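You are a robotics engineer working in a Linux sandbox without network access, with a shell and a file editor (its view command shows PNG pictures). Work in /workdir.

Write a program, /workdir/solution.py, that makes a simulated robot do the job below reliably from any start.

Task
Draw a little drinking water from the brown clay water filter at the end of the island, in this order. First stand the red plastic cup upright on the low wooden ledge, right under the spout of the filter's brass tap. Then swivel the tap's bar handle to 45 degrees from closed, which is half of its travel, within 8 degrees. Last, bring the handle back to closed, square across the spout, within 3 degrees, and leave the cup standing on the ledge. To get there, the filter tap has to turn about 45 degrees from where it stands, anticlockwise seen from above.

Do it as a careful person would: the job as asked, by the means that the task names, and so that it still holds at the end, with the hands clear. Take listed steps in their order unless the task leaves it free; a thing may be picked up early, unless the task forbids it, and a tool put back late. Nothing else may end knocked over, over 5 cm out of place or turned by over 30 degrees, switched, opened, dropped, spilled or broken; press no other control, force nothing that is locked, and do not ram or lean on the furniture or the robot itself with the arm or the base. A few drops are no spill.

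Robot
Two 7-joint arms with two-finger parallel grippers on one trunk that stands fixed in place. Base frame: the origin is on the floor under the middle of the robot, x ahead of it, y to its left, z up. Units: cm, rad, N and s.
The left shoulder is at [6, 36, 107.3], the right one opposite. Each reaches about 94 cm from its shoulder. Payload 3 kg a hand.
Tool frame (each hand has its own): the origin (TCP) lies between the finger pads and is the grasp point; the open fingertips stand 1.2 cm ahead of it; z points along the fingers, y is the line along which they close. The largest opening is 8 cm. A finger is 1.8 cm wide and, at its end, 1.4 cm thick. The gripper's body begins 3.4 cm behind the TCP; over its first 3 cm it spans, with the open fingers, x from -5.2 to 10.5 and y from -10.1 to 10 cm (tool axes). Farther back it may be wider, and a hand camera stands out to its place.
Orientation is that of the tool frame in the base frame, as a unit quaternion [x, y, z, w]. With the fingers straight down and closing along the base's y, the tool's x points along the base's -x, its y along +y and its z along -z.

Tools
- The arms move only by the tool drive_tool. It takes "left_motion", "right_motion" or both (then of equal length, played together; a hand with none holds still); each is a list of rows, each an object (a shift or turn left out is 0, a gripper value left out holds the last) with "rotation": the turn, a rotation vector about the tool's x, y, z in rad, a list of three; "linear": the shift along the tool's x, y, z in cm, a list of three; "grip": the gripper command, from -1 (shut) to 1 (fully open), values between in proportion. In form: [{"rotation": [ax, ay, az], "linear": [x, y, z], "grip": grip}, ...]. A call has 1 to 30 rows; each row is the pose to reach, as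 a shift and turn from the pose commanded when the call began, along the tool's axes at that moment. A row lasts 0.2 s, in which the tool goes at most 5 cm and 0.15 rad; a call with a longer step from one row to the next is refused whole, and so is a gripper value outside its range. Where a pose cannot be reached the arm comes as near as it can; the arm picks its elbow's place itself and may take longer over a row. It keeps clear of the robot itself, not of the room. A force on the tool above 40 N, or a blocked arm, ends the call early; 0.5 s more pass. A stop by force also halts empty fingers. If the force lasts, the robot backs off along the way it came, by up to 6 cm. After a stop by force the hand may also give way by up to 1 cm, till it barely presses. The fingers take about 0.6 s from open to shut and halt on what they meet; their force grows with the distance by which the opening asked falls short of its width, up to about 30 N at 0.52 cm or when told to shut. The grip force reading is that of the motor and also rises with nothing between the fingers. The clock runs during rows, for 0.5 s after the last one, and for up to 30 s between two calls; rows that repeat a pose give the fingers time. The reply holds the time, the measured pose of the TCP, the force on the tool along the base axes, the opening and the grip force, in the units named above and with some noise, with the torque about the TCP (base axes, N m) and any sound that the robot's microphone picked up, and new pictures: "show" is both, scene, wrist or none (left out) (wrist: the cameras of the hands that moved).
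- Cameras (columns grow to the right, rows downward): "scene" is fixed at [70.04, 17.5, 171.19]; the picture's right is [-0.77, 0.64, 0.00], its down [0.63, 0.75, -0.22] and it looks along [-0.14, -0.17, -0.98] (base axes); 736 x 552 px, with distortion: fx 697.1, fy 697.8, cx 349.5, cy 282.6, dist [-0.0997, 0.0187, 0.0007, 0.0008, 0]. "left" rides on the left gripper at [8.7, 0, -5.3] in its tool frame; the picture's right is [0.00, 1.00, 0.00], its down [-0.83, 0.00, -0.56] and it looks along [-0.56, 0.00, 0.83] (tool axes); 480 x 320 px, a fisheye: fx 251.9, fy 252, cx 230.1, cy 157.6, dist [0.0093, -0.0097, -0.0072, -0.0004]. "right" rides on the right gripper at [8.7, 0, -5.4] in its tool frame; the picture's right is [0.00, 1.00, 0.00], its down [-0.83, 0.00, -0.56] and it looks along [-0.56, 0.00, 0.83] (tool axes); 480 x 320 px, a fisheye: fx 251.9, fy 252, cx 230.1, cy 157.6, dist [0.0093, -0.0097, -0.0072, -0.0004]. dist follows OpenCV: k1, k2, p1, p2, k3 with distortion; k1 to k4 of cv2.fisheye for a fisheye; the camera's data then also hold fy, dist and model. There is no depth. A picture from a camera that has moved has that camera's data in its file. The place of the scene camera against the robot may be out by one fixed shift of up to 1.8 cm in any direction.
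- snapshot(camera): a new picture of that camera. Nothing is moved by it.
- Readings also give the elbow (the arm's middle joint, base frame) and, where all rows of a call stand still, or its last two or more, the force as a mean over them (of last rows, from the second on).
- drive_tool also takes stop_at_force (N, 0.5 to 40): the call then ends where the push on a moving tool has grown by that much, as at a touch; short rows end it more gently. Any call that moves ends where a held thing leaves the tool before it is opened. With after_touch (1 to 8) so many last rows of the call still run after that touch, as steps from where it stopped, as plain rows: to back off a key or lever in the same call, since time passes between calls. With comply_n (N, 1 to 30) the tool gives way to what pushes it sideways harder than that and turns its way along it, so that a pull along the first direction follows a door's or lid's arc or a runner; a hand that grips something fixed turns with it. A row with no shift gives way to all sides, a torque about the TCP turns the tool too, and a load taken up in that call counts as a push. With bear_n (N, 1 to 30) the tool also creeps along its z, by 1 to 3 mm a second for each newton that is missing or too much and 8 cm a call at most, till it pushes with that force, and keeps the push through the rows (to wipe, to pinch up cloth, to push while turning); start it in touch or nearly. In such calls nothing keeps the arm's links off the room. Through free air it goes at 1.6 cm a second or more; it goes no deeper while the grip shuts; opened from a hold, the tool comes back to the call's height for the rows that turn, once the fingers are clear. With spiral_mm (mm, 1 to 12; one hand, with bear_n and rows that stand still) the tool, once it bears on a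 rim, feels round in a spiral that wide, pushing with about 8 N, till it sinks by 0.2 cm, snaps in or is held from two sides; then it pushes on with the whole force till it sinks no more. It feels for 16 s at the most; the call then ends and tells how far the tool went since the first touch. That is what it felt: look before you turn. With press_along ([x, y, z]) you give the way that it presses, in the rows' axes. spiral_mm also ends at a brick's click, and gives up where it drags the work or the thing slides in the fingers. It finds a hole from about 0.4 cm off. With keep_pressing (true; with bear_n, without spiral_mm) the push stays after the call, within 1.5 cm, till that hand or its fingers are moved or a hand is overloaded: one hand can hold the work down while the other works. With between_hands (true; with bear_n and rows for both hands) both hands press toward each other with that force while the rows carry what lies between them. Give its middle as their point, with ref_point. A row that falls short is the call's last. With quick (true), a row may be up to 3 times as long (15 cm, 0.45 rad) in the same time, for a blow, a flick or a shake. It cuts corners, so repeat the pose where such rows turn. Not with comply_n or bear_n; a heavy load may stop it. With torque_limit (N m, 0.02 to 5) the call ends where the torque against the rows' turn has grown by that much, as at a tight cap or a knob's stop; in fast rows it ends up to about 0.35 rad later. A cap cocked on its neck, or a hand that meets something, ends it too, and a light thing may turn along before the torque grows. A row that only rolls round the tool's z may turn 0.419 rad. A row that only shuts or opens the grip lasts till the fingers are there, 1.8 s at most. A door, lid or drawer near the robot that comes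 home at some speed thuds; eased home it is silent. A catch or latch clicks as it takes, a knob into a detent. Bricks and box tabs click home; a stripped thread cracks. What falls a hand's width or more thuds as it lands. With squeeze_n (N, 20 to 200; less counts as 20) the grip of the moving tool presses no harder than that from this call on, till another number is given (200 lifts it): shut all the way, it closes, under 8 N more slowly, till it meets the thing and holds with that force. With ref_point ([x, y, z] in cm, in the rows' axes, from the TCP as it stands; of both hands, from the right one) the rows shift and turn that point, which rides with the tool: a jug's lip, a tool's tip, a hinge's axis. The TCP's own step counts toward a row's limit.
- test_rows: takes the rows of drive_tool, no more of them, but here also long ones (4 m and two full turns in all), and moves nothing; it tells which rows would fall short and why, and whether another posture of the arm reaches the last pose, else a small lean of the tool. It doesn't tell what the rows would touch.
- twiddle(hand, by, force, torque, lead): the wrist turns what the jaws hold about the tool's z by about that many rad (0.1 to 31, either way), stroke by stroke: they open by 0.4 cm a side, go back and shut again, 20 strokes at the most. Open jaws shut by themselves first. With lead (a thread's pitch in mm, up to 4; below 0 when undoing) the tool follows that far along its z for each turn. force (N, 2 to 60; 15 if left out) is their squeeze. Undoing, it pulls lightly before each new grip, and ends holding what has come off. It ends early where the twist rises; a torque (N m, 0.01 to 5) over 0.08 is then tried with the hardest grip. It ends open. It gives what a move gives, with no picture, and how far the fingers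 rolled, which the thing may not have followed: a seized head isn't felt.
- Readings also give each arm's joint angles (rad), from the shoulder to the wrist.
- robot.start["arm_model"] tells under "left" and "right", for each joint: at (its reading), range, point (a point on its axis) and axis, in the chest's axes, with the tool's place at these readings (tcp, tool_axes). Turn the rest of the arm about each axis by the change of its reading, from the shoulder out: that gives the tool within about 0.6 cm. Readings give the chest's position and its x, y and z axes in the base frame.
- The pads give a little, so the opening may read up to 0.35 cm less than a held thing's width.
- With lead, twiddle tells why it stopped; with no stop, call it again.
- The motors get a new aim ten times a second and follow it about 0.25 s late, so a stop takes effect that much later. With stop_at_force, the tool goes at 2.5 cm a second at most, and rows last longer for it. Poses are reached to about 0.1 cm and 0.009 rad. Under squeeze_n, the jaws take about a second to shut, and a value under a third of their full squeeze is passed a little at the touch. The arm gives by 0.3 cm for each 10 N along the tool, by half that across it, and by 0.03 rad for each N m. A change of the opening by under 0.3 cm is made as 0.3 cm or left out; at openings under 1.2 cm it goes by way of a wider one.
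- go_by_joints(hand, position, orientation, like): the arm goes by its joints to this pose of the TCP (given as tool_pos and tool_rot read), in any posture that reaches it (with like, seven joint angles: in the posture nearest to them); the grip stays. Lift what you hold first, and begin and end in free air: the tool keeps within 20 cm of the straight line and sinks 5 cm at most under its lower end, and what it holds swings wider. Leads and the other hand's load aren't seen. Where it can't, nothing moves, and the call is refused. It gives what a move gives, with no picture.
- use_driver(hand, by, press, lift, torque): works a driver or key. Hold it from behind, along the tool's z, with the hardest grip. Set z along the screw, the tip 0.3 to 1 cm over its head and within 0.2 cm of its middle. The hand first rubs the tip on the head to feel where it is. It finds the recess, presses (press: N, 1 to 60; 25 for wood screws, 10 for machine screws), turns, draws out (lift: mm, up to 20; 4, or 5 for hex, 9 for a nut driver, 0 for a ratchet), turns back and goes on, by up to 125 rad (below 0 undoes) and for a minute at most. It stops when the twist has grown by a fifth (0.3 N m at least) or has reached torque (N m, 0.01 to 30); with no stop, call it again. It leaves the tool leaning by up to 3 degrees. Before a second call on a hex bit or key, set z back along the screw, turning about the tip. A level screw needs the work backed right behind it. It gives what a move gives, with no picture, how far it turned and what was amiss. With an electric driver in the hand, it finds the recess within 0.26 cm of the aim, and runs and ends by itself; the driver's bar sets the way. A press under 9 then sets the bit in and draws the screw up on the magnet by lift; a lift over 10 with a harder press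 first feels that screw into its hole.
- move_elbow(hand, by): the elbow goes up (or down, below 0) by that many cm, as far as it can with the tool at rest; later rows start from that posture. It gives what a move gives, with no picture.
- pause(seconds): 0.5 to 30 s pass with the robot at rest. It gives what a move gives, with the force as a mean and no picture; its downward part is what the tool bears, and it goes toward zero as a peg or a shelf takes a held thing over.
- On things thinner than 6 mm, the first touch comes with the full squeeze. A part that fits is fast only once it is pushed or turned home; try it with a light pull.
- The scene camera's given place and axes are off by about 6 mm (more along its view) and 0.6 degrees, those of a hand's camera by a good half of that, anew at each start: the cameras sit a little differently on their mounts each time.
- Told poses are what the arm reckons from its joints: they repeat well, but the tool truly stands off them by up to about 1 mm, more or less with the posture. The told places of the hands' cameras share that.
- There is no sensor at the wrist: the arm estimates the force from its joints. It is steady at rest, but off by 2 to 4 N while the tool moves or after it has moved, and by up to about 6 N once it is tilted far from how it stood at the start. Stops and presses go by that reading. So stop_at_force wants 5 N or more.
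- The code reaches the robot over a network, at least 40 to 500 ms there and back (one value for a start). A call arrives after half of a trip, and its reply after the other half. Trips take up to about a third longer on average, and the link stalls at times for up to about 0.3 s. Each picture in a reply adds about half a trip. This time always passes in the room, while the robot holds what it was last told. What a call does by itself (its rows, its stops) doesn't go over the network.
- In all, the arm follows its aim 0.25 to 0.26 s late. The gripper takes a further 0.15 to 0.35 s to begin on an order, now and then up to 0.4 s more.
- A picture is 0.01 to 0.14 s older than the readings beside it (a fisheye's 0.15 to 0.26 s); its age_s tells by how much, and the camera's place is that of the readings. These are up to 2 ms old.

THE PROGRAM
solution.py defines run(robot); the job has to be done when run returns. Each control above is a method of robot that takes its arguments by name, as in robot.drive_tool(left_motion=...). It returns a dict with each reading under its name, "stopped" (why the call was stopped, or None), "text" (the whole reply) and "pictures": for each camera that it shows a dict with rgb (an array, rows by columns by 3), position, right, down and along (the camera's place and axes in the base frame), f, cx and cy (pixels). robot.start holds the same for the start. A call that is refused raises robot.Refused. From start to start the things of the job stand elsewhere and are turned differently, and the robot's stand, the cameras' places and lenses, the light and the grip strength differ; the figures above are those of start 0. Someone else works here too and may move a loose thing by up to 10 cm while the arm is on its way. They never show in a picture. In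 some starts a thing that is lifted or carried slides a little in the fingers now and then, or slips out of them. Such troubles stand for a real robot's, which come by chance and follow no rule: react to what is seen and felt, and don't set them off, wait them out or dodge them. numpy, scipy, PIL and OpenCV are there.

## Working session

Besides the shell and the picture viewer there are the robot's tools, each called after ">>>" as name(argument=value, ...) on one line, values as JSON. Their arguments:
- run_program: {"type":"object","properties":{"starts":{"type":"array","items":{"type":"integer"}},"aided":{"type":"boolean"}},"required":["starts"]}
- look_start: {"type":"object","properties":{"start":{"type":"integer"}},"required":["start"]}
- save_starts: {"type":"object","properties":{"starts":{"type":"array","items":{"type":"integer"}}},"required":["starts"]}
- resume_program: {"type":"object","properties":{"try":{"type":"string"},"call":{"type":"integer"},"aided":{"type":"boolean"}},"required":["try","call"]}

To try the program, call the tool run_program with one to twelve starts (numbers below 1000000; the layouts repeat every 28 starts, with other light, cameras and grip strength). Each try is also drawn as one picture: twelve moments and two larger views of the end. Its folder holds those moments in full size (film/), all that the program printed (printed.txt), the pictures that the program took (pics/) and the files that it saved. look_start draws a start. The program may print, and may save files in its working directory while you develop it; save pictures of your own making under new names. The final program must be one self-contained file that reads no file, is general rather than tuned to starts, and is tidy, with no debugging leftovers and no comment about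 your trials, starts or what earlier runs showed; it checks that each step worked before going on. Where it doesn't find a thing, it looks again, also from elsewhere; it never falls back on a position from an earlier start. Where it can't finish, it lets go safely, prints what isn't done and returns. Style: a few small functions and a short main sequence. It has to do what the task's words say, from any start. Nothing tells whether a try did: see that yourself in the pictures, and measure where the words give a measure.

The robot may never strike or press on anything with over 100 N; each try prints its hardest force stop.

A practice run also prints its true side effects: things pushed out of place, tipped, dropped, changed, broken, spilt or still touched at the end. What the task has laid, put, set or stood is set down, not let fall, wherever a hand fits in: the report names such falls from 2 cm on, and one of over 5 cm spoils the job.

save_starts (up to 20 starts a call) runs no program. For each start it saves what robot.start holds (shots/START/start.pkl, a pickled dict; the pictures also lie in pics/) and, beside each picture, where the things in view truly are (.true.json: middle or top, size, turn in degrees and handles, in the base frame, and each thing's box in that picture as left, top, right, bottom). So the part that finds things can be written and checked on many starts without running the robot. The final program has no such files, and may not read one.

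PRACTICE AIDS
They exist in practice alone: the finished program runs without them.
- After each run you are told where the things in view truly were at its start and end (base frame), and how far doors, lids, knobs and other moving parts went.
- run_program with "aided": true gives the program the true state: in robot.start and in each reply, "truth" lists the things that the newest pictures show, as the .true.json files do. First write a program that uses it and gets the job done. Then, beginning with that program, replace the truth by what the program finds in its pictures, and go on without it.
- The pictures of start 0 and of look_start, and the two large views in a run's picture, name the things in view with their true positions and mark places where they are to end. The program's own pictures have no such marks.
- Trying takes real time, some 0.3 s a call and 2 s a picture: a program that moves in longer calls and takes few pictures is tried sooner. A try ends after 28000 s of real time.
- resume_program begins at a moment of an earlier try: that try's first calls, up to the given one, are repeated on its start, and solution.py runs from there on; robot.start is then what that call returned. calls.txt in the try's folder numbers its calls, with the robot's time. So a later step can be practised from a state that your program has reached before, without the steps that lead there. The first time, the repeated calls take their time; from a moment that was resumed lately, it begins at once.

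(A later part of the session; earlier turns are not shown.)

>>> run_program(starts=[4,11,6,3,18,21,29,31], aided=true)

```text
start 4: the program ran to its end; ended at 65 s after 60 calls; force stops 0; side effects: none; picture: runs/011_start4/film.png
truly, at the start (base frame, cm): plastic cup middle [71.4, 4.9, 96.3], turned -45.0 degrees; filter's cup ledge top [46.3, -5.3, 52.6], turned -45.0 degrees; filter tap middle [48.8, -7.8, 73.7], turned to 0.0 degrees (shut 0.0, open 90.0); filter lid middle [59.4, -18.4, 105.5], turned -45.0 degrees; filter's top pot middle [59.4, -18.4, 95.5], turned -45.0 degrees; ice shaver pusher middle [92.0, 12.1, 113.1], turned to -0.0 degrees (shut 0.0, open 115.0); ice shaver disc middle [91.6, 11.7, 109.5], turned to 0.0 degrees (shut 0.0, open 360.0); ice shaver middle [92.6, 9.9, 104.0], turned -135.0 degrees; ice shaver wheel middle [106.2, 17.1, 112.2], turned to 0.0 degrees (shut 0.0, open 360.0)
truly, at the end (base frame, cm): plastic cup middle [46.3, -5.5, 57.4], turned -55.0 degrees; filter's cup ledge top [46.3, -5.3, 52.6], turned -45.0 degrees; filter tap middle [48.8, -7.8, 73.7], turned to 0.0 degrees (shut 0.0, open 90.0); filter's top pot middle [59.4, -18.4, 95.5], turned -45.0 degrees; filter lid middle [59.4, -18.4, 105.5], turned -45.0 degrees
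truly, parts that move: filter tap turns from 0 (shut) to 90 (open) degrees: 0 at the start, 0 to 46.8 on the way, 0 at the end; ice shaver pusher turns from 0 (shut) to 115 (open) degrees: -0 at the start, -0 to -0 on the way, -0 at the end; ice shaver disc turns from 0 (shut) to 360 (open) degrees: 0 at the start, 0 to 0 on the way, 0 at the end; ice shaver wheel turns from 0 (shut) to 360 (open) degrees: 0 at the start, 0 to 0 on the way, 0 at the end
7, 1.724, 0.948, 0.155] elb [36.52, 32.88, 118.49] F [-2.4, -0.6, -2.7] gap 3.43 0.9 None
   TRUTH close25 [48.8, -7.8, 73.7] 24.8
close t 60.0 [51.66 -4.4  74.03] err [0.   0.04 0.03] 0.003 q [-0.019, 1.002, 0.494, 1.943, 1.714, 0.946, 0.176] elb [36.61, 32.7, 118.21] F [-2.5, 1.3, -1.6] gap 3.42 0.2 None
   TRUTH close5 [48.8, -7.8, 73.7] 3.0
close t 61.1 [51.82 -4.47 74.03] err [-0.13  0.15  0.03] 0.008 q [-0.014, 1.002, 0.492, 1.936, 1.702, 0.942, 0.197] elb [36.59, 32.5, 118.18] F [-8.3, 4.4, -0.7] gap 3.51 3.4 None
   TRUTH close-3 [48.8, -7.8, 73.7] -0.0
away t 62.3 [50.95 -0.89 74.02] err [ 0.15 -0.29  0.02] 0.008 q [-0.073, 0.962, 0.473, 2.018, 1.682, 0.981, 0.155] elb [36.28, 34.4, 119.41] F [-1.3, -1.9, -3.0] gap 3.4 0.1 None
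   TRUTH away [48.8, -7.8, 73.7] 0.0
away t 64.4 [48.94  5.44 80.04] err [0.14 0.04 0.04] 0.004 q [-0.208, 0.728, 0.476, 2.25, 1.628, 1.068, 0.197] elb [32.71, 37.68, 126.01] F [-0.1, -1.2, -3.7] gap 3.4 0.0 None
   TRUTH end [48.8, -7.8, 73.7] 0.0



............................................................................................................................................................................................................................................................................................................................................................................................................................................................................................................................................................................................................................................................................................................................................................................................................................................................................................................................................................................................................................................................................................................................................................................................................................................................................................................................................................................................................................................................................................................................................................

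start 11: the program ran to its end; ended at 87 s after 60 calls; force stops 0; side effects: none; picture: runs/011_start11/film.png
truly, at the start (base frame, cm): plastic cup middle [75.0, 1.4, 96.3], turned -45.0 degrees; filter's cup ledge top [49.9, -8.8, 52.6], turned -45.0 degrees; filter tap middle [52.3, -11.3, 73.7], turned to 0.0 degrees (shut 0.0, open 90.0); filter lid middle [62.9, -21.9, 105.5], turned -45.0 degrees; filter's top pot middle [62.9, -21.9, 95.5], turned -45.0 degrees; ice shaver pusher middle [95.5, 8.6, 113.1], turned to -0.0 degrees (shut 0.0, open 115.0); ice shaver disc middle [95.1, 8.1, 109.5], turned to 0.0 degrees (shut 0.0, open 360.0); ice shaver middle [96.2, 6.4, 104.0], turned -135.0 degrees
truly, at the end (base frame, cm): plastic cup middle [49.9, -9.0, 57.4], turned -54.0 degrees; filter's cup ledge top [49.9, -8.8, 52.6], turned -45.0 degrees; filter tap middle [52.3, -11.3, 73.7], turned to 0.0 degrees (shut 0.0, open 90.0); filter's top pot middle [62.9, -21.9, 95.5], turned -45.0 degrees; filter lid middle [62.9, -21.9, 105.5], turned -45.0 degrees
truly, parts that move: filter tap turns from 0 (shut) to 90 (open) degrees: 0 at the start, 0 to 46.8 on the way, 0 at the end; ice shaver pusher turns from 0 (shut) to 115 (open) degrees: -0 at the start, -0 to -0 on the way, -0 at the end; ice shaver disc turns from 0 (shut) to 360 (open) degrees: 0 at the start, 0 to 0 on the way, 0 at the end; ice shaver wheel turns from 0 (shut) to 360 (open) degrees: 0 at the start, 0 to 0 on the way, 0 at the end
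 1.808, 1.733, 0.948, 0.255] elb [36.5, 29.6, 117.0] F [-2.0, 3.7, 0.5] gap 3.46 0.9 None
   TRUTH close25 [52.3, -11.3, 73.7] 25.8
close t 80.2 [55.14 -7.94 74.06] err [-0.02  0.    0.06] 0.003 q [0.101, 1.045, 0.438, 1.78, 1.721, 0.946, 0.278] elb [36.59, 29.4, 116.71] F [-2.7, 3.9, 1.2] gap 3.48 0.4 None
   TRUTH close5 [52.3, -11.3, 73.7] 4.2
close t 82.1 [55.35 -7.99 73.99] err [-0.1   0.13 -0.01] 0.013 q [0.098, 1.056, 0.44, 1.77, 1.721, 0.955, 0.281] elb [36.72, 29.41, 116.4] F [-6.7, 7.7, 1.7] gap 3.55 3.6 None
   TRUTH close-3 [52.3, -11.3, 73.7] -0.0
away t 84.0 [54.42 -4.24 74.03] err [ 0.12 -0.14  0.03] 0.004 q [0.04, 1.004, 0.422, 1.868, 1.702, 0.988, 0.244] elb [36.49, 31.39, 117.9] F [1.4, 1.1, 0.5] gap 3.44 0.0 None
   TRUTH away [52.3, -11.3, 73.7] 0.0
away t 86.2 [52.3   1.81 79.99] err [ 0.   -0.09 -0.01] 0.012 q [-0.059, 0.759, 0.408, 2.119, 1.679, 1.061, 0.265] elb [33.39, 34.41, 124.99] F [-0.8, 2.4, 1.6] gap 3.44 0.0 None
   TRUTH end [52.3, -11.3, 73.7] 0.0



.........................................................................................................................................................................................................................................................................................................................................................................................................................................................................................................................................................................................................................................................................................................................................................................................................................................................................................................................................................................................................................................................................................................................................................................................................................................................................................................................................................................................................................................................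...................................................................................................

start 6: the program ran to its end; ended at 63 s after 60 calls; force stops 0; side effects: none; picture: runs/011_start6/film.png
truly, at the start (base frame, cm): plastic cup middle [49.0, -52.0, 96.3], turned -90.0 degrees; filter's cup ledge top [24.0, -41.5, 52.6], turned -90.0 degrees; filter tap middle [24.0, -45.0, 73.7], turned to 0.0 degrees (shut 0.0, open 90.0); filter lid middle [24.0, -60.0, 105.5], turned -90.0 degrees; ice shaver pusher middle [68.6, -61.5, 113.1], turned to -0.0 degrees (shut 0.0, open 115.0); ice shaver disc middle [68.0, -61.5, 109.5], turned to 0.0 degrees (shut 0.0, open 360.0); filter's top pot middle [24.0, -60.0, 95.5], turned -90.0 degrees; ice shaver middle [67.5, -63.5, 104.0], turned 180.0 degrees; ice shaver wheel middle [82.1, -68.0, 112.2], turned to 0.0 degrees (shut 0.0, open 360.0)
truly, at the end (base frame, cm): plastic cup middle [24.0, -41.6, 57.4], turned -101.0 degrees; filter's cup ledge top [24.0, -41.5, 52.6], turned -90.0 degrees; filter tap middle [24.0, -45.0, 73.7], turned to 0.0 degrees (shut 0.0, open 90.0); filter's top pot middle [24.0, -60.0, 95.5], turned -90.0 degrees; filter lid middle [24.0, -60.0, 105.5], turned -90.0 degrees
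truly, parts that move: filter tap turns from 0 (shut) to 90 (open) degrees: 0 at the start, 0 to 46.4 on the way, 0 at the end; ice shaver pusher turns from 0 (shut) to 115 (open) degrees: -0 at the start, -0 to -0 on the way, -0 at the end; ice shaver disc turns from 0 (shut) to 360 (open) degrees: 0 at the start, 0 to 0 on the way, 0 at the end; ice shaver wheel turns from 0 (shut) to 360 (open) degrees: 0 at the start, 0 to 0 on the way, 0 at the end
66] elb [33.72, -34.51, 124.6] F [0.4, -0.1, 1.1] gap 3.37 1.2 None
   TRUTH close25 [24.0, -45.0, 73.7] 25.2
close t 59.1 [ 28.4  -44.69  74.05] err [ 0.   -0.04  0.05] 0.004 q [0.01, 0.761, 0.098, 2.375, -0.712, 1.445, 0.044] elb [33.7, -34.91, 124.5] F [1.6, 0.0, -0.1] gap 3.37 0.1 None
   TRUTH close5 [24.0, -45.0, 73.7] 1.3
close t 60.3 [ 28.51 -44.77  73.98] err [ 0.04  0.21 -0.02] 0.005 q [0.009, 0.763, 0.096, 2.372, -0.712, 1.445, 0.042] elb [33.81, -34.99, 124.51] F [-0.6, 4.9, -0.8] gap 3.43 3.3 None
   TRUTH close-3 [24.0, -45.0, 73.7] -0.0
away t 61.4 [ 30.46 -41.53  74.03] err [-0.05 -0.21  0.03] 0.004 q [0.047, 0.784, 0.136, 2.3, -0.649, 1.503, 0.037] elb [34.0, -33.51, 123.89] F [2.7, -2.9, -2.1] gap 3.37 0.1 None
   TRUTH away [24.0, -45.0, 73.7] 0.0
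away t 62.7 [ 33.33 -35.61  79.99] err [-0.    0.06 -0.01] 0.008 q [0.086, 0.661, 0.236, 2.253, -0.531, 1.67, 0.009] elb [31.49, -31.89, 127.31] F [2.1, 0.0, -0.6] gap 3.37 0.0 None
   TRUTH end [24.0, -45.0, 73.7] 0.0



............................................................................................................................................................................................................................................................................................................................................................................................................................................................................................................................................................................................................................................................................................................................................................................................................................................................................................................................................................................................................................................................................................................................................................................................................................................................................................................................................................................................................................................................................................................................................................

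start 3: the program ran to its end; ended at 78 s after 60 calls; force stops 0; side effects: none; picture: runs/011_start3/film.png
truly, at the start (base frame, cm): plastic cup middle [58.7, 14.8, 96.3], turned 45.0 degrees; filter's cup ledge top [68.9, -10.3, 52.6], turned 45.0 degrees; filter tap middle [71.4, -7.8, 73.7], turned to 0.0 degrees (shut 0.0, open 90.0); ice shaver pusher middle [51.5, 35.4, 113.1], turned to -0.0 degrees (shut 0.0, open 115.0); ice shaver disc middle [52.0, 35.0, 109.5], turned to 0.0 degrees (shut 0.0, open 360.0); ice shaver middle [53.7, 36.1, 104.0], turned -45.0 degrees; ice shaver wheel middle [46.6, 49.6, 112.2], turned to 0.0 degrees (shut 0.0, open 360.0); filter lid middle [82.0, 2.8, 105.5], turned 45.0 degrees; filter's top pot middle [82.0, 2.8, 95.5], turned 45.0 degrees; plastic cup middle [67.5, 54.8, 96.3], turned 45.0 degrees
truly, at the end (base frame, cm): plastic cup middle [69.0, -10.2, 57.4], turned 35.0 degrees; filter's cup ledge top [68.9, -10.3, 52.6], turned 45.0 degrees; filter tap middle [71.4, -7.8, 73.7], turned to 0.0 degrees (shut 0.0, open 90.0); ice shaver pusher middle [51.5, 35.4, 113.1], turned to -0.0 degrees (shut 0.0, open 115.0); ice shaver wheel middle [46.6, 49.6, 112.2], turned to 0.0 degrees (shut 0.0, open 360.0); ice shaver disc middle [52.0, 35.0, 109.5], turned to 0.0 degrees (shut 0.0, open 360.0); filter's top pot middle [82.0, 2.8, 95.5], turned 45.0 degrees; filter lid middle [82.0, 2.8, 105.5], turned 45.0 degrees; ice shaver middle [53.7, 36.1, 104.0], turned -45.0 degrees
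truly, parts that move: filter tap turns from 0 (shut) to 90 (open) degrees: 0 at the start, 0 to 46.7 on the way, 0 at the end; ice shaver pusher turns from 0 (shut) to 115 (open) degrees: -0 at the start, -0 to -0 on the way, -0 at the end; ice shaver disc turns from 0 (shut) to 360 (open) degrees: 0 at the start, 0 to 0 on the way, 0 at the end; ice shaver wheel turns from 0 (shut) to 360 (open) degrees: 0 at the start, 0 to 0 on the way, 0 at the end; market scale plate slides from -3 (shut) to 22 (open) mm: -0 at the start, -0 to -0 on the way, -0 at the end
12, 1.77, -2.192, 0.702, 0.164] elb [20.9, -7.59, 113.5] F [0.1, 0.0, 4.3] gap 3.43 0.3 None
   TRUTH close25 [71.4, -7.8, 73.7] 23.7
close t 72.4 [68.04 -4.95 74.02] err [-0.   -0.01  0.02] 0.004 q [1.25, 1.187, -0.707, 1.745, -2.169, 0.693, 0.134] elb [21.1, -7.7, 113.31] F [-0.8, -0.6, 5.0] gap 3.43 1.1 None
   TRUTH close5 [71.4, -7.8, 73.7] 3.1
close t 74.1 [68.11 -4.8  74.  ] err [-0.11 -0.15  0.  ] 0.009 q [1.25, 1.19, -0.705, 1.738, -2.152, 0.702, 0.126] elb [21.1, -7.6, 113.19] F [-4.6, -3.2, 6.4] gap 3.47 2.6 None
   TRUTH close-3 [71.4, -7.8, 73.7] -0.0
away t 75.7 [64.32 -5.61 74.03] err [0.12 0.19 0.03] 0.005 q [1.325, 1.134, -0.7, 1.878, -2.175, 0.749, 0.176] elb [18.81, -6.91, 114.91] F [1.9, 2.6, 4.4] gap 3.39 0.0 None
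   TRUTH away [71.4, -7.8, 73.7] 0.0
away t 77.5 [58.2  -7.8  79.98] err [-0.    0.   -0.02] 0.006 q [1.511, 0.923, -0.789, 2.183, -2.217, 0.787, 0.209] elb [13.61, -7.69, 121.7] F [0.7, 2.6, 2.3] gap 3.39 0.1 None
   TRUTH end [71.4, -7.8, 73.7] 0.0



............................................................................................................................................................................................................................................................................................................................................................................................................................................................................................................................................................................................................................................................................................................................................................................................................................................................................................................................................................................................................................................................................................................................................................................................................................................................................................................................................................................................................................................................................................................................................................

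start 18: the program ran to its end; ended at 65 s after 60 calls; force stops 0; side effects: none; picture: runs/011_start18/film.png
truly, at the start (base frame, cm): plastic cup middle [78.5, 12.0, 96.3], turned -45.0 degrees; filter's cup ledge top [53.4, 1.8, 52.6], turned -45.0 degrees; filter tap middle [55.9, -0.7, 73.7], turned to 0.0 degrees (shut 0.0, open 90.0); filter lid middle [66.5, -11.3, 105.5], turned -45.0 degrees; filter's top pot middle [66.5, -11.3, 95.5], turned -45.0 degrees
truly, at the end (base frame, cm): plastic cup middle [53.7, 1.5, 57.4], turned -63.0 degrees; filter's cup ledge top [53.4, 1.8, 52.6], turned -45.0 degrees; filter tap middle [55.9, -0.7, 73.7], turned to 0.0 degrees (shut 0.0, open 90.0); filter's top pot middle [66.5, -11.3, 95.5], turned -45.0 degrees; filter lid middle [66.5, -11.3, 105.5], turned -45.0 degrees
truly, parts that move: filter tap turns from 0 (shut) to 90 (open) degrees: 0 at the start, 0 to 45.4 on the way, 0 at the end; ice shaver pusher turns from 0 (shut) to 115 (open) degrees: -0 at the start, -0 to -0 on the way, -0 at the end; ice shaver disc turns from 0 (shut) to 360 (open) degrees: 0 at the start, 0 to 0 on the way, 0 at the end; ice shaver wheel turns from 0 (shut) to 360 (open) degrees: 0 at the start, 0 to 0 on the way, 0 at the end
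57, 1.436, 0.939, 0.325] elb [37.23, 38.5, 116.48] F [-3.4, -2.8, 0.5] gap 3.42 0.4 None
   TRUTH close25 [55.9, -0.7, 73.7] 24.5
close t 61.2 [58.74  2.6  74.03] err [-0.02 -0.06  0.03] 0.007 q [-0.206, 1.073, 0.538, 1.824, 1.422, 0.942, 0.346] elb [37.4, 38.29, 116.09] F [-4.4, -1.5, 1.8] gap 3.42 0.5 None
   TRUTH close5 [55.9, -0.7, 73.7] 2.5
close t 62.4 [58.91  2.59 74.04] err [-0.14  0.11  0.04] 0.004 q [-0.204, 1.077, 0.538, 1.819, 1.421, 0.944, 0.351] elb [37.42, 38.21, 116.11] F [-8.3, 1.5, 1.9] gap 3.49 2.9 None
   TRUTH close-3 [55.9, -0.7, 73.7] -0.0
away t 63.6 [58.09  6.35 73.98] err [ 0.19 -0.15 -0.02] 0.008 q [-0.265, 1.037, 0.513, 1.888, 1.401, 0.979, 0.333] elb [36.81, 40.2, 117.2] F [-0.8, -1.1, 1.0] gap 3.4 0.1 None
   TRUTH away [55.9, -0.7, 73.7] 0.0
away t 65.2 [55.83 12.58 80.01] err [-0.07  0.08  0.01] 0.003 q [-0.398, 0.812, 0.511, 2.1, 1.367, 1.066, 0.351] elb [33.3, 43.11, 123.8] F [-0.7, -2.4, -0.6] gap 3.4 0.0 None
   TRUTH end [55.9, -0.7, 73.7] 0.0



.........................................................................................................................................................................................................................................................................................................................................................................................................................................................................................................................................................................................................................................................................................................................................................................................................................................................................................................................................................................................................................................................................................................................................................................................................................................................................................................................................................................................................................................................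...................................................................................................

start 21: the program ran to its end; ended at 68 s after 60 calls; force stops 0; side effects: none; picture: runs/011_start21/film.png
truly, at the start (base frame, cm): plastic cup middle [74.9, 8.5, 96.3], turned -45.0 degrees; filter's cup ledge top [49.9, -1.7, 52.6], turned -45.0 degrees; filter tap middle [52.3, -4.2, 73.7], turned to 0.0 degrees (shut 0.0, open 90.0); filter lid middle [62.9, -14.8, 105.5], turned -45.0 degrees; filter's top pot middle [62.9, -14.8, 95.5], turned -45.0 degrees
truly, at the end (base frame, cm): plastic cup middle [50.0, -2.1, 57.4], turned -52.0 degrees; filter's cup ledge top [49.9, -1.7, 52.6], turned -45.0 degrees; filter tap middle [52.3, -4.2, 73.7], turned to 0.0 degrees (shut 0.0, open 90.0); filter's top pot middle [62.9, -14.8, 95.5], turned -45.0 degrees; filter lid middle [62.9, -14.8, 105.5], turned -45.0 degrees
truly, parts that move: filter tap turns from 0 (shut) to 90 (open) degrees: 0 at the start, 0 to 45.9 on the way, 0 at the end; ice shaver pusher turns from 0 (shut) to 115 (open) degrees: -0 at the start, -0 to -0 on the way, -0 at the end; ice shaver disc turns from 0 (shut) to 360 (open) degrees: 0 at the start, 0 to 0 on the way, 0 at the end; ice shaver wheel turns from 0 (shut) to 360 (open) degrees: 0 at the start, 0 to 0 on the way, 0 at the end
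 1.92, 1.539, 0.899, 0.244] elb [37.09, 36.79, 117.2] F [-2.5, 3.9, -2.1] gap 3.47 0.0 None
   TRUTH close25 [52.3, -4.2, 73.7] 25.3
close t 63.9 [55.16 -0.77 74.01] err [0.   0.07 0.01] 0.008 q [-0.162, 1.054, 0.564, 1.895, 1.541, 0.901, 0.246] elb [37.2, 36.69, 116.9] F [-1.5, 3.5, -1.9] gap 3.47 0.5 None
   TRUTH close5 [52.3, -4.2, 73.7] 5.0
close t 65.2 [55.36 -0.89 73.98] err [-0.09  0.13 -0.02] 0.007 q [-0.159, 1.058, 0.56, 1.885, 1.532, 0.904, 0.269] elb [37.32, 36.61, 116.69] F [-2.5, 8.4, -0.7] gap 3.51 1.8 None
   TRUTH close-3 [52.3, -4.2, 73.7] -0.0
away t 66.5 [54.39  2.79 74.05] err [ 0.09 -0.21  0.05] 0.007 q [-0.222, 1.014, 0.541, 1.967, 1.513, 0.939, 0.23] elb [36.8, 38.61, 117.99] F [2.4, 2.4, -1.3] gap 3.43 0.0 None
   TRUTH away [52.3, -4.2, 73.7] 0.0
away t 68.0 [52.32  9.09 79.94] err [ 0.02  0.09 -0.06] 0.005 q [-0.363, 0.787, 0.545, 2.185, 1.471, 1.03, 0.269] elb [33.1, 41.69, 124.61] F [1.1, 3.2, -1.3] gap 3.43 0.2 None
   TRUTH end [52.3, -4.2, 73.7] 0.0



.........................................................................................................................................................................................................................................................................................................................................................................................................................................................................................................................................................................................................................................................................................................................................................................................................................................................................................................................................................................................................................................................................................................................................................................................................................................................................................................................................................................................................................................................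...................................................................................................

start 29: the program ran to its end; ended at 92 s after 60 calls; force stops 0; side effects: none; picture: runs/011_start29/film.png
truly, at the start (base frame, cm): plastic cup middle [49.0, -52.0, 96.3], turned -90.0 degrees; filter's cup ledge top [24.0, -41.5, 52.6], turned -90.0 degrees; filter tap middle [24.0, -45.0, 73.7], turned to 0.0 degrees (shut 0.0, open 90.0); filter lid middle [24.0, -60.0, 105.5], turned -90.0 degrees; ice shaver pusher middle [68.6, -61.5, 113.1], turned to -0.0 degrees (shut 0.0, open 115.0); ice shaver disc middle [68.0, -61.5, 109.5], turned to 0.0 degrees (shut 0.0, open 360.0); filter's top pot middle [24.0, -60.0, 95.5], turned -90.0 degrees; ice shaver middle [67.5, -63.5, 104.0], turned 180.0 degrees; ice shaver wheel middle [82.1, -68.0, 112.2], turned to 0.0 degrees (shut 0.0, open 360.0)
truly, at the end (base frame, cm): plastic cup middle [24.0, -41.6, 57.4], turned -100.0 degrees; filter's cup ledge top [24.0, -41.5, 52.6], turned -90.0 degrees; filter tap middle [24.0, -45.0, 73.7], turned to 0.0 degrees (shut 0.0, open 90.0); filter's top pot middle [24.0, -60.0, 95.5], turned -90.0 degrees; filter lid middle [24.0, -60.0, 105.5], turned -90.0 degrees
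truly, parts that move: filter tap turns from 0 (shut) to 90 (open) degrees: 0 at the start, 0 to 45.2 on the way, 0 at the end; ice shaver pusher turns from 0 (shut) to 115 (open) degrees: -0 at the start, -0 to -0 on the way, -0 at the end; ice shaver disc turns from 0 (shut) to 360 (open) degrees: 0 at the start, 0 to 0 on the way, 0 at the end; ice shaver wheel turns from 0 (shut) to 360 (open) degrees: 0 at the start, 0 to 0 on the way, 0 at the end
47, 0.058] elb [33.79, -34.5, 124.4] F [-4.1, 2.9, 0.2] gap 3.51 1.1 None
   TRUTH close25 [24.0, -45.0, 73.7] 25.4
close t 84.0 [ 28.39 -44.55  74.  ] err [-0.01  0.1   0.  ] 0.005 q [0.016, 0.759, 0.096, 2.377, -0.709, 1.442, 0.044] elb [33.67, -34.8, 124.6] F [-2.2, 3.1, -2.5] gap 3.53 1.3 None
   TRUTH close5 [24.0, -45.0, 73.7] 5.7
close t 86.1 [ 28.5 -44.8  74. ] err [0.03 0.18 0.  ] 0.005 q [0.012, 0.759, 0.091, 2.375, -0.712, 1.44, 0.04] elb [33.7, -34.91, 124.6] F [-3.3, 9.6, -2.2] gap 3.57 3.1 None
   TRUTH close-3 [24.0, -45.0, 73.7] -0.0
away t 88.3 [ 30.46 -41.49  74.01] err [-0.05 -0.17  0.01] 0.009 q [0.035, 0.784, 0.148, 2.302, -0.658, 1.506, 0.052] elb [34.0, -33.79, 123.89] F [-1.3, 1.1, -1.9] gap 3.5 0.0 None
   TRUTH away [24.0, -45.0, 73.7] 0.0
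away t 90.7 [ 33.41 -35.74  80.05] err [ 0.08 -0.07  0.05] 0.004 q [0.089, 0.661, 0.232, 2.251, -0.531, 1.676, -0.002] elb [31.5, -31.78, 127.29] F [-0.7, 2.2, -0.2] gap 3.5 0.1 None
   TRUTH end [24.0, -45.0, 73.7] 0.0



............................................................................................................................................................................................................................................................................................................................................................................................................................................................................................................................................................................................................................................................................................................................................................................................................................................................................................................................................................................................................................................................................................................................................................................................................................................................................................................................................................................................................................................................................................................................................................

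start 31: the program ran to its end; ended at 70 s after 60 calls; force stops 0; side effects: none; picture: runs/011_start31/film.png
truly, at the start (base frame, cm): plastic cup middle [58.7, 14.8, 96.3], turned 45.0 degrees; filter's cup ledge top [68.9, -10.3, 52.6], turned 45.0 degrees; filter tap middle [71.4, -7.8, 73.7], turned to 0.0 degrees (shut 0.0, open 90.0); ice shaver disc middle [52.0, 35.0, 109.5], turned to 0.0 degrees (shut 0.0, open 360.0); ice shaver pusher middle [51.5, 35.4, 113.1], turned to -0.0 degrees (shut 0.0, open 115.0); ice shaver middle [53.7, 36.1, 104.0], turned -45.0 degrees; ice shaver wheel middle [46.6, 49.6, 112.2], turned to 0.0 degrees (shut 0.0, open 360.0); plastic cup middle [67.5, 54.8, 96.3], turned 45.0 degrees; filter lid middle [82.0, 2.8, 105.5], turned 45.0 degrees; filter's top pot middle [82.0, 2.8, 95.5], turned 45.0 degrees; dry coconut middle [89.1, 49.5, 97.0], turned 45.0 degrees; scale pan middle [50.9, 67.9, 112.7], turned 45.0 degrees; market scale middle [50.9, 67.9, 99.7], turned 135.0 degrees
truly, at the end (base frame, cm): plastic cup middle [69.0, -10.1, 57.4], turned 30.0 degrees; filter's cup ledge top [68.9, -10.3, 52.6], turned 45.0 degrees; filter tap middle [71.4, -7.8, 73.7], turned to 0.0 degrees (shut 0.0, open 90.0); ice shaver pusher middle [51.5, 35.4, 113.1], turned to -0.0 degrees (shut 0.0, open 115.0); ice shaver wheel middle [46.6, 49.6, 112.2], turned to 0.0 degrees (shut 0.0, open 360.0); ice shaver disc middle [52.0, 35.0, 109.5], turned to 0.0 degrees (shut 0.0, open 360.0); filter's top pot middle [82.0, 2.8, 95.5], turned 45.0 degrees; filter lid middle [82.0, 2.8, 105.5], turned 45.0 degrees; ice shaver middle [53.7, 36.1, 104.0], turned -45.0 degrees; scale pan middle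 [50.9, 67.9, 112.7], turned 45.0 degrees
truly, parts that move: filter tap turns from 0 (shut) to 90 (open) degrees: 0 at the start, 0 to 49.4 on the way, 0 at the end; ice shaver disc turns from 0 (shut) to 360 (open) degrees: 0 at the start, 0 to 0 on the way, 0 at the end; ice shaver pusher turns from 0 (shut) to 115 (open) degrees: -0 at the start, -0 to -0 on the way, -0 at the end; ice shaver wheel turns from 0 (shut) to 360 (open) degrees: 0 at the start, 0 to 0 on the way, 0 at the end; market scale plate slides from -3 (shut) to 22 (open) mm: -0 at the start, -0 to -0 on the way, -0 at the end
7, -2.176, 0.712, 0.155] elb [20.89, -7.6, 113.5] F [-3.9, -0.9, 0.3] gap 3.33 1.2 None
   TRUTH close25 [71.4, -7.8, 73.7] 22.9
close t 65.8 [68.02 -5.02 74.01] err [-0.02 -0.08  0.01] 0.006 q [1.248, 1.182, -0.703, 1.747, -2.176, 0.693, 0.138] elb [21.09, -7.7, 113.51] F [-4.9, -0.7, 0.4] gap 3.33 0.4 None
   TRUTH close5 [71.4, -7.8, 73.7] 3.6
close t 67.1 [68.11 -4.85 74.01] err [-0.11 -0.2   0.01] 0.007 q [1.244, 1.183, -0.703, 1.74, -2.166, 0.691, 0.126] elb [21.21, -7.69, 113.4] F [-8.8, -5.5, 1.9] gap 3.36 3.2 None
   TRUTH close-3 [71.4, -7.8, 73.7] -0.0
away t 68.4 [64.35 -5.59 73.94] err [ 0.15  0.21 -0.06] 0.011 q [1.321, 1.14, -0.695, 1.878, -2.178, 0.764, 0.182] elb [18.8, -6.92, 114.8] F [-2.2, 0.5, 1.3] gap 3.3 0.1 None
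   TRUTH away [71.4, -7.8, 73.7] 0.0
away t 69.9 [58.12 -7.75 79.92] err [-0.08  0.05 -0.08] 0.003 q [1.511, 0.923, -0.785, 2.183, -2.21, 0.791, 0.204] elb [13.48, -7.73, 121.7] F [-3.2, 0.1, 1.2] gap 3.3 0.0 None
   TRUTH end [71.4, -7.8, 73.7] 0.0



............................................................................................................................................................................................................................................................................................................................................................................................................................................................................................................................................................................................................................................................................................................................................................................................................................................................................................................................................................................................................................................................................................................................................................................................................................................................................................................................................................................................................................................................................................................................................................
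```

```bash
cd /workdir && ls && cat base.py && cat solution.py | tail -150
```

```text
base.py
geo.py
kin.py
mont.py
pics
post.py
runs
s2.py
s3.py
s4.py
s5.py
s6.py
s7.py
s8.py
sheet.py
shots
solution.py
start0
tab.py
import numpy as np, pickle
from scipy.spatial.transform import Rotation as Rot
np.set_printoptions(precision=2,suppress=True,linewidth=170)
def tool(h,p):
    h,p=np.radians([h,p]);z=np.array([np.cos(h)*np.cos(p),np.sin(h)*np.cos(p),-np.sin(p)])
    y=np.array([np.sin(h),-np.cos(h),0]);return Rot.from_matrix(np.c_[np.cross(y,z),y,z])
class Arm:
    def __init__(s,robot,hand): s.r=robot;s.h=hand;s.last=robot.start;s.log=[]
    def pose(s): return np.array(s.last[s.h+'_tool_pos']),Rot.from_quat(s.last[s.h+'_tool_rot'])
    def rows(s,P,R,step=3.0,grip=None):
        p,r=s.pose();lin=r.inv().apply(P-p);rv=(r.inv()*R).as_rotvec()
        n=int(max(1,np.ceil(max(np.linalg.norm(lin)/step,np.linalg.norm(rv)/0.12))))
        rows=[dict(linear=(lin*t).tolist(),rotation=(rv*t).tolist()) for t in np.arange(1,n+1)/n]
        if grip is not None:
            for x in rows:x['grip']=grip
        return rows
    def say(s,tag,P=None,R=None):
        d=s.last;h=s.h;p,r=s.pose()
        e='' if P is None else 'err %s %.3f'%(p-P,(r.inv()*R).magnitude())
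        print(tag,'t',d['time_s'],p,e,'q',d[h+'_joint angles'],'elb',d[h+'_elbow'],'F',d[h+'_ft_force'],'gap',d[h+'_finger_gap'],d[h+'_finger_force'],d['stopped'])
        extra=[l for l in d['text'].split('\n') if not l.startswith(('left_','right_','time_s','chest'))]
        if extra:print('    ',extra)
    def go(s,P,R,tag='',step=3.0,grip=None,**k):
        s.last=s.r.drive_tool(**{s.h+'_motion':s.rows(P,R,step,grip)},**k);s.say(tag,P,R);return s.last
    def grip(s,g,**k):
        s.last=s.r.drive_tool(**{s.h+'_motion':[dict(grip=g)]},**k);s.say('grip')
    def joints(s,P,R,like):
        s.last=s.r.go_by_joints(hand=s.h,position=list(map(float,P)),orientation=R.as_quat().tolist(),like=like);s.say('joints',P,R)
    def snap(s,tag,cam=None):
        d=s.r.snapshot(camera=cam or s.h);p=d['pictures'][cam or s.h]
        s.log.append((tag,p,{k:v for k,v in s.last.items() if k!='pictures'}));pickle.dump(s.log,open('log_%s.pkl'%s.h,'wb'));return p
import numpy as np, pickle
from scipy.spatial.transform import Rotation as Rot
np.set_printoptions(precision=2,suppress=True,linewidth=170)
def tool(h,p):
    h,p=np.radians([h,p]);z=np.array([np.cos(h)*np.cos(p),np.sin(h)*np.cos(p),-np.sin(p)])
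    y=np.array([np.sin(h),-np.cos(h),0]);return Rot.from_matrix(np.c_[np.cross(y,z),y,z])
class Arm:
    def __init__(s,robot,hand): s.r=robot;s.h=hand;s.last=robot.start;s.log=[]
    def pose(s): return np.array(s.last[s.h+'_tool_pos']),Rot.from_quat(s.last[s.h+'_tool_rot'])
    def rows(s,P,R,step=3.0,grip=None):
        p,r=s.pose();lin=r.inv().apply(P-p);rv=(r.inv()*R).as_rotvec()
        n=int(max(1,np.ceil(max(np.linalg.norm(lin)/step,np.linalg.norm(rv)/0.12))))
        rows=[dict(linear=(lin*t).tolist(),rotation=(rv*t).tolist()) for t in np.arange(1,n+1)/n]
        if grip is not None:
            for x in rows:x['grip']=grip
        return rows
    def say(s,tag,P=None,R=None):
        d=s.last;h=s.h;p,r=s.pose()
        e='' if P is None else 'err %s %.3f'%(p-P,(r.inv()*R).magnitude())
        print(tag,'t',d['time_s'],p,e,'q',d[h+'_joint angles'],'elb',d[h+'_elbow'],'F',d[h+'_ft_force'],'gap',d[h+'_finger_gap'],d[h+'_finger_force'],d['stopped'])
        extra=[l for l in d['text'].split('\n') if not l.startswith(('left_','right_','time_s','chest'))]
        extra=[e for e in extra if 'joints allow' not in e]
        if extra:print('    ',extra)
    def go(s,P,R,tag='',step=3.0,grip=None,**k):
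        s.last=s.r.drive_tool(**{s.h+'_motion':s.rows(P,R,step,grip)},**k);s.say(tag,P,R);return s.last
    def grip(s,g,**k):
        s.last=s.r.drive_tool(**{s.h+'_motion':[dict(grip=g)]},**k);s.say('grip')
    def joints(s,P,R,like):
        s.last=s.r.go_by_joints(hand=s.h,position=list(map(float,P)),orientation=R.as_quat().tolist(),like=like);s.say('joints',P,R)
    def snap(s,tag,cam=None):
        d=s.r.snapshot(camera=cam or s.h);p=d['pictures'][cam or s.h]
        s.log.append((tag,p,{k:v for k,v in s.last.items() if k!='pictures'}));pickle.dump(s.log,open('log_%s.pkl'%s.h,'wb'));return p
def run(robot):
    T={}
    for t in robot.start['truth']:T.setdefault(t['name'],t)
    yaw=T["filter's cup ledge"]['yaw'];o=np.array(T['filter tap']['centre']);o[2]=0
    F=Rot.from_euler('z',yaw,degrees=True)
    W=lambda *p:o+F.apply(p)
    w=W(-15,15,0);hand='left' if w[1]>0 else 'right'
    DOWN=Rot.from_quat([0,1,0,0])
    arms={h:Arm(robot,h) for h in('left','right')}
    for h,a in arms.items():
        p,r=a.pose();a.go(np.r_[p[:2],130],DOWN,'up',step=4.5)
    for h,a in arms.items():
        a.go(np.array([45,40 if h=='left' else -40,135]),DOWN,'park',step=4.5)
    a=arms[hand];a.snap('scene','scene')
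    def tr(name,tag):
        d=robot.snapshot(camera=hand);p=d['pictures'][hand]
        a.log.append((tag,p,{k:v for k,v in d.items() if k!='pictures'}));pickle.dump(a.log,open('log_%s.pkl'%hand,'wb'))
        L=[t for t in d['truth'] if t['name']==name]
        L.sort(key=lambda t:np.linalg.norm(np.array(t['centre'])-o))
        a.log[-1][2]['T']=L[0] if L else None
        print('   TRUTH',tag,L[0]['centre'] if L else None,L[0].get('now',L[0].get('tilt')) if L else None)
        return L[0] if L else None
    sg=1 if hand=='left' else -1
    P0=W(-16,16,120);R0=tool(yaw-35,20);wr=P0-20*R0.apply([0,0,1])-[6,36*sg,0];az=np.arctan2(wr[1],wr[0]);dv=(az-np.radians(yaw-35))%(2*np.pi)
    a.joints(P0,R0,[-sg*az,0.3,0,2.1,sg*(np.pi-dv),1.3,0]);a.snap('high')
    for tag,p,h,pi in[('v1',(-15,9,88),-30,20),('v2',(-7,7,78),-45,10),('v3',(-11,3,72),-18,0),('v4',(-7,3,81),-22,20)]:
        a.go(W(*p),tool(yaw+h,pi),tag);a.snap(tag)
    a.go(W(-18,14,95),tool(yaw-22,0),'rise')
    R=tool(yaw-12,0);z=R.apply([0,0,1]);up=np.array([0,0,1.])
    a.go(W(-12,29,101),R,'cup far');c=np.array(tr('plastic cup','cupfar')['centre']);c[2]=91.5+6.6
    a.go(c-8*z,R,'cup near');c=np.array(tr('plastic cup','cupnear')['centre']);c[2]=91.5+6.6
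    a.go(c-0.6*z,R,'cup in',step=1.5);tr('plastic cup','cupin')
    a.grip(-1,squeeze_n=20);tr('plastic cup','gripped')
    a.go(c-0.6*z+3*up,R,'lift',step=1);tr('plastic cup','lifted')
    a.go(W(-14,28,101),R,'back',step=2);tr('plastic cup','back')
    R=tool(yaw-22,0);z=R.apply([0,0,1])
    g=W(-3.5,0,52.6+6.6)-0.5*z
    a.go(g-15*z+22*up,R,'over',step=2.5)
    a.go(g-15*z+2*up,R,'down',step=2.5);tr('plastic cup','preplace')
    a.go(g+1.5*up,R,'in',step=1.5);tr('plastic cup','hover')
    a.go(g-0.6*up,R,'set',step=.25,stop_at_force=5);tr('plastic cup','set')
    a.grip(1);
    a.go(g-10*z,R,'out',step=2);tr('plastic cup','out')
    a.go(g-12*z+16*up,R,'up',step=2.5);tr('plastic cup','up')
    R=tool(yaw-45,10);A=F.apply([-.7071,.7071,0]);Lf=F.apply([.7071,.7071,0]);gap=3.4
    P=lambda atip,l:o+A*(atip+1.2)+Lf*l+74.0*up
    a.go(P(5,2.95-gap/2),R,'pre',grip=gap/4-1);tr('filter tap','pre')
    a.go(P(1.1,2.95-gap/2),R,'fork',step=1,stop_at_force=10);tr('filter tap','fork')
    for th in(22,45):
        f=np.radians(45-th)
        a.go(P(3.1*np.cos(f)-.5*np.sin(f)-.9,3.1*np.sin(f)+.5*np.cos(f)-gap/2),R,'open',step=.3);tr('filter tap','open%d'%th)
    a.go(P(2,0),R,'mid',step=.5);tr('filter tap','mid')
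    for th in(25,5,-3):
        f=np.radians(45-th);r=2.4
        a.go(P(r*np.cos(f)+.5*np.sin(f),r*np.sin(f)-.5*np.cos(f)+gap/2),R,'close',step=.3);tr('filter tap','close%d'%th)
    a.go(P(6,2),R,'away');tr('filter tap','away')
    a.go(P(12,0)+6*up,R,'away');tr('filter tap','end')
    print('\n'*3+'.'*1500)
```

```bash
cd /workdir && cat tab.py geo.py mont.py; ls runs; ls runs/011_start4
```

```text
import pickle,json,glob,numpy as np
def load(s): return pickle.load(open(f'shots/{s}/start.pkl','rb'))
def truth(s):
    T={}
    for f in glob.glob(f'shots/{s}/pics/*.true.json'):
        for t in json.load(open(f))['things']: T.setdefault(t['name'],t)
    return T
if __name__=='__main__':
  for s in range(28):
    T=truth(s);d=load(s)
    c=T['plastic cup'];l=T["filter's cup ledge"];t=T['filter tap']
    print(s,'cup',c['centre'],c['size'],'ledge',l['top'],l['size'],l['yaw'],'tap',t['centre'],t['pivot'][2],t['now'],t['shut_open'],t['axis'][2],'lid',T['filter lid']['centre'],T['filter lid']['size'])
    print('    L',d['left_tool_pos'],'R',d['right_tool_pos'],'chest',d['chest position'],'cam',d['pictures']['scene']['position'],d['pictures']['scene']['along'],[ (k,v.get('centre')) for k,v in T.items() if 'filter' not in k and 'cup' not in k and 'pusher' not in k])
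import numpy as np, cv2, json, pickle, glob
from scipy.spatial.transform import Rotation as Rot
from tab import load, truth
def axes(p): return np.array([p['right'],p['down'],p['along']],float)
def project(p,P):
    c=(np.atleast_2d(P)-np.array(p['position']))@axes(p).T
    k=p['dist']
    if p['model']=='fisheye':
        r=np.hypot(c[:,0],c[:,1]); t=np.arctan2(r,c[:,2])
        td=t*(1+k[0]*t**2+k[1]*t**4+k[2]*t**6+k[3]*t**8)
        x,y=c[:,0]*td/np.maximum(r,1e-9),c[:,1]*td/np.maximum(r,1e-9)
    else:
        a,b=c[:,0]/c[:,2],c[:,1]/c[:,2]; r2=a*a+b*b
        g=1+k[0]*r2+k[1]*r2**2+k[4]*r2**3
        x=a*g+2*k[2]*a*b+k[3]*(r2+2*a*a); y=b*g+k[2]*(r2+2*b*b)+2*k[3]*a*b
    return np.c_[p['f']*x+p['cx'],p['fy']*y+p['cy']]
def rays(p,uv):
    uv=np.atleast_2d(np.array(uv,float)); K=np.array([[p['f'],0,p['cx']],[0,p['fy'],p['cy']],[0,0,1]])
    if p['model']=='fisheye':
        n=cv2.fisheye.undistortPoints(uv[:,None],K,np.array(p['dist'],float))[:,0]
    else: n=cv2.undistortPoints(uv[:,None],K,np.array(p['dist'],float))[:,0]
    d=np.c_[n,np.ones(len(n))]@axes(p)
    return d/np.linalg.norm(d,axis=1)[:,None]
def onz(p,uv,z):
    d=rays(p,uv);o=np.array(p['position']);return o+d*((z-o[2])/d[:,2])[:,None]
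def frame(s):
    T=truth(s%28); y=np.radians(T["filter's cup ledge"]['yaw']); o=np.array(T['filter tap']['centre']);o[2]=0
    return o,Rot.from_euler('z',y).as_matrix()
def tri(L):
    A=np.zeros((3,3));b=np.zeros(3)
    for o,d in L:
        M=np.eye(3)-np.outer(d,d);A+=M;b+=M@o
    x=np.linalg.solve(A,b)
    return x,[round(float(np.linalg.norm(np.cross(x-o,d))),2) for o,d in L]
def loadpic(f):
    p=json.load(open(f.replace('.png','.json')));p['rgb']=cv2.imread(f)[:,:,::-1].copy();return p
def crop(p,x0,y0,x1,y1,k,step=10):
    im=cv2.resize(p['rgb'][y0:y1,x0:x1,::-1],None,fx=k,fy=k,interpolation=cv2.INTER_CUBIC)
    for x in range((x0//step+1)*step,x1,step):
        X=int((x-x0+.5)*k);cv2.line(im,(X,0),(X,8),(0,255,0));
        if x%(2*step)==0: cv2.putText(im,str(x),(X-12,20),0,.4,(0,255,0))
    for y in range((y0//step+1)*step,y1,step):
        Y=int((y-y0+.5)*k);cv2.line(im,(0,Y),(8,Y),(0,255,0))
        if y%(2*step)==0: cv2.putText(im,str(y),(10,Y+4),0,.4,(0,255,0))
    return im
import sys,glob,cv2,numpy as np
def mont(files,out,cols=4,size=(480,320),label=True):
    ims=[]
    for f in files:
        im=cv2.imread(f) if isinstance(f,str) else f
        im=cv2.resize(im,size,interpolation=cv2.INTER_AREA if im.shape[1]>size[0] else cv2.INTER_CUBIC)
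        if label and isinstance(f,str):cv2.putText(im,f.split('/')[1][:16]+' '+f.split('/')[-1][:9],(3,14),0,.45,(0,255,0))
        ims.append(im)
    while len(ims)%cols:ims.append(ims[0]*0)
    cv2.imwrite(out,np.vstack([np.hstack(ims[i:i+cols]) for i in range(0,len(ims),cols)]))
if __name__=='__main__':
    fs=sorted(f for f in glob.glob(sys.argv[1]+'/pics/*.png') if 'scene' not in f and '000_' not in f)
    mont(fs,'pics/w.png')
003_start1
004_start22
005_start22
006_start0
006_start1
006_start22
011_start11
011_start18
011_start21
011_start29
011_start3
011_start31
011_start4
011_start6
calls.txt
film
film.png
log_left.pkl
pics
printed.txt
solution.py
```

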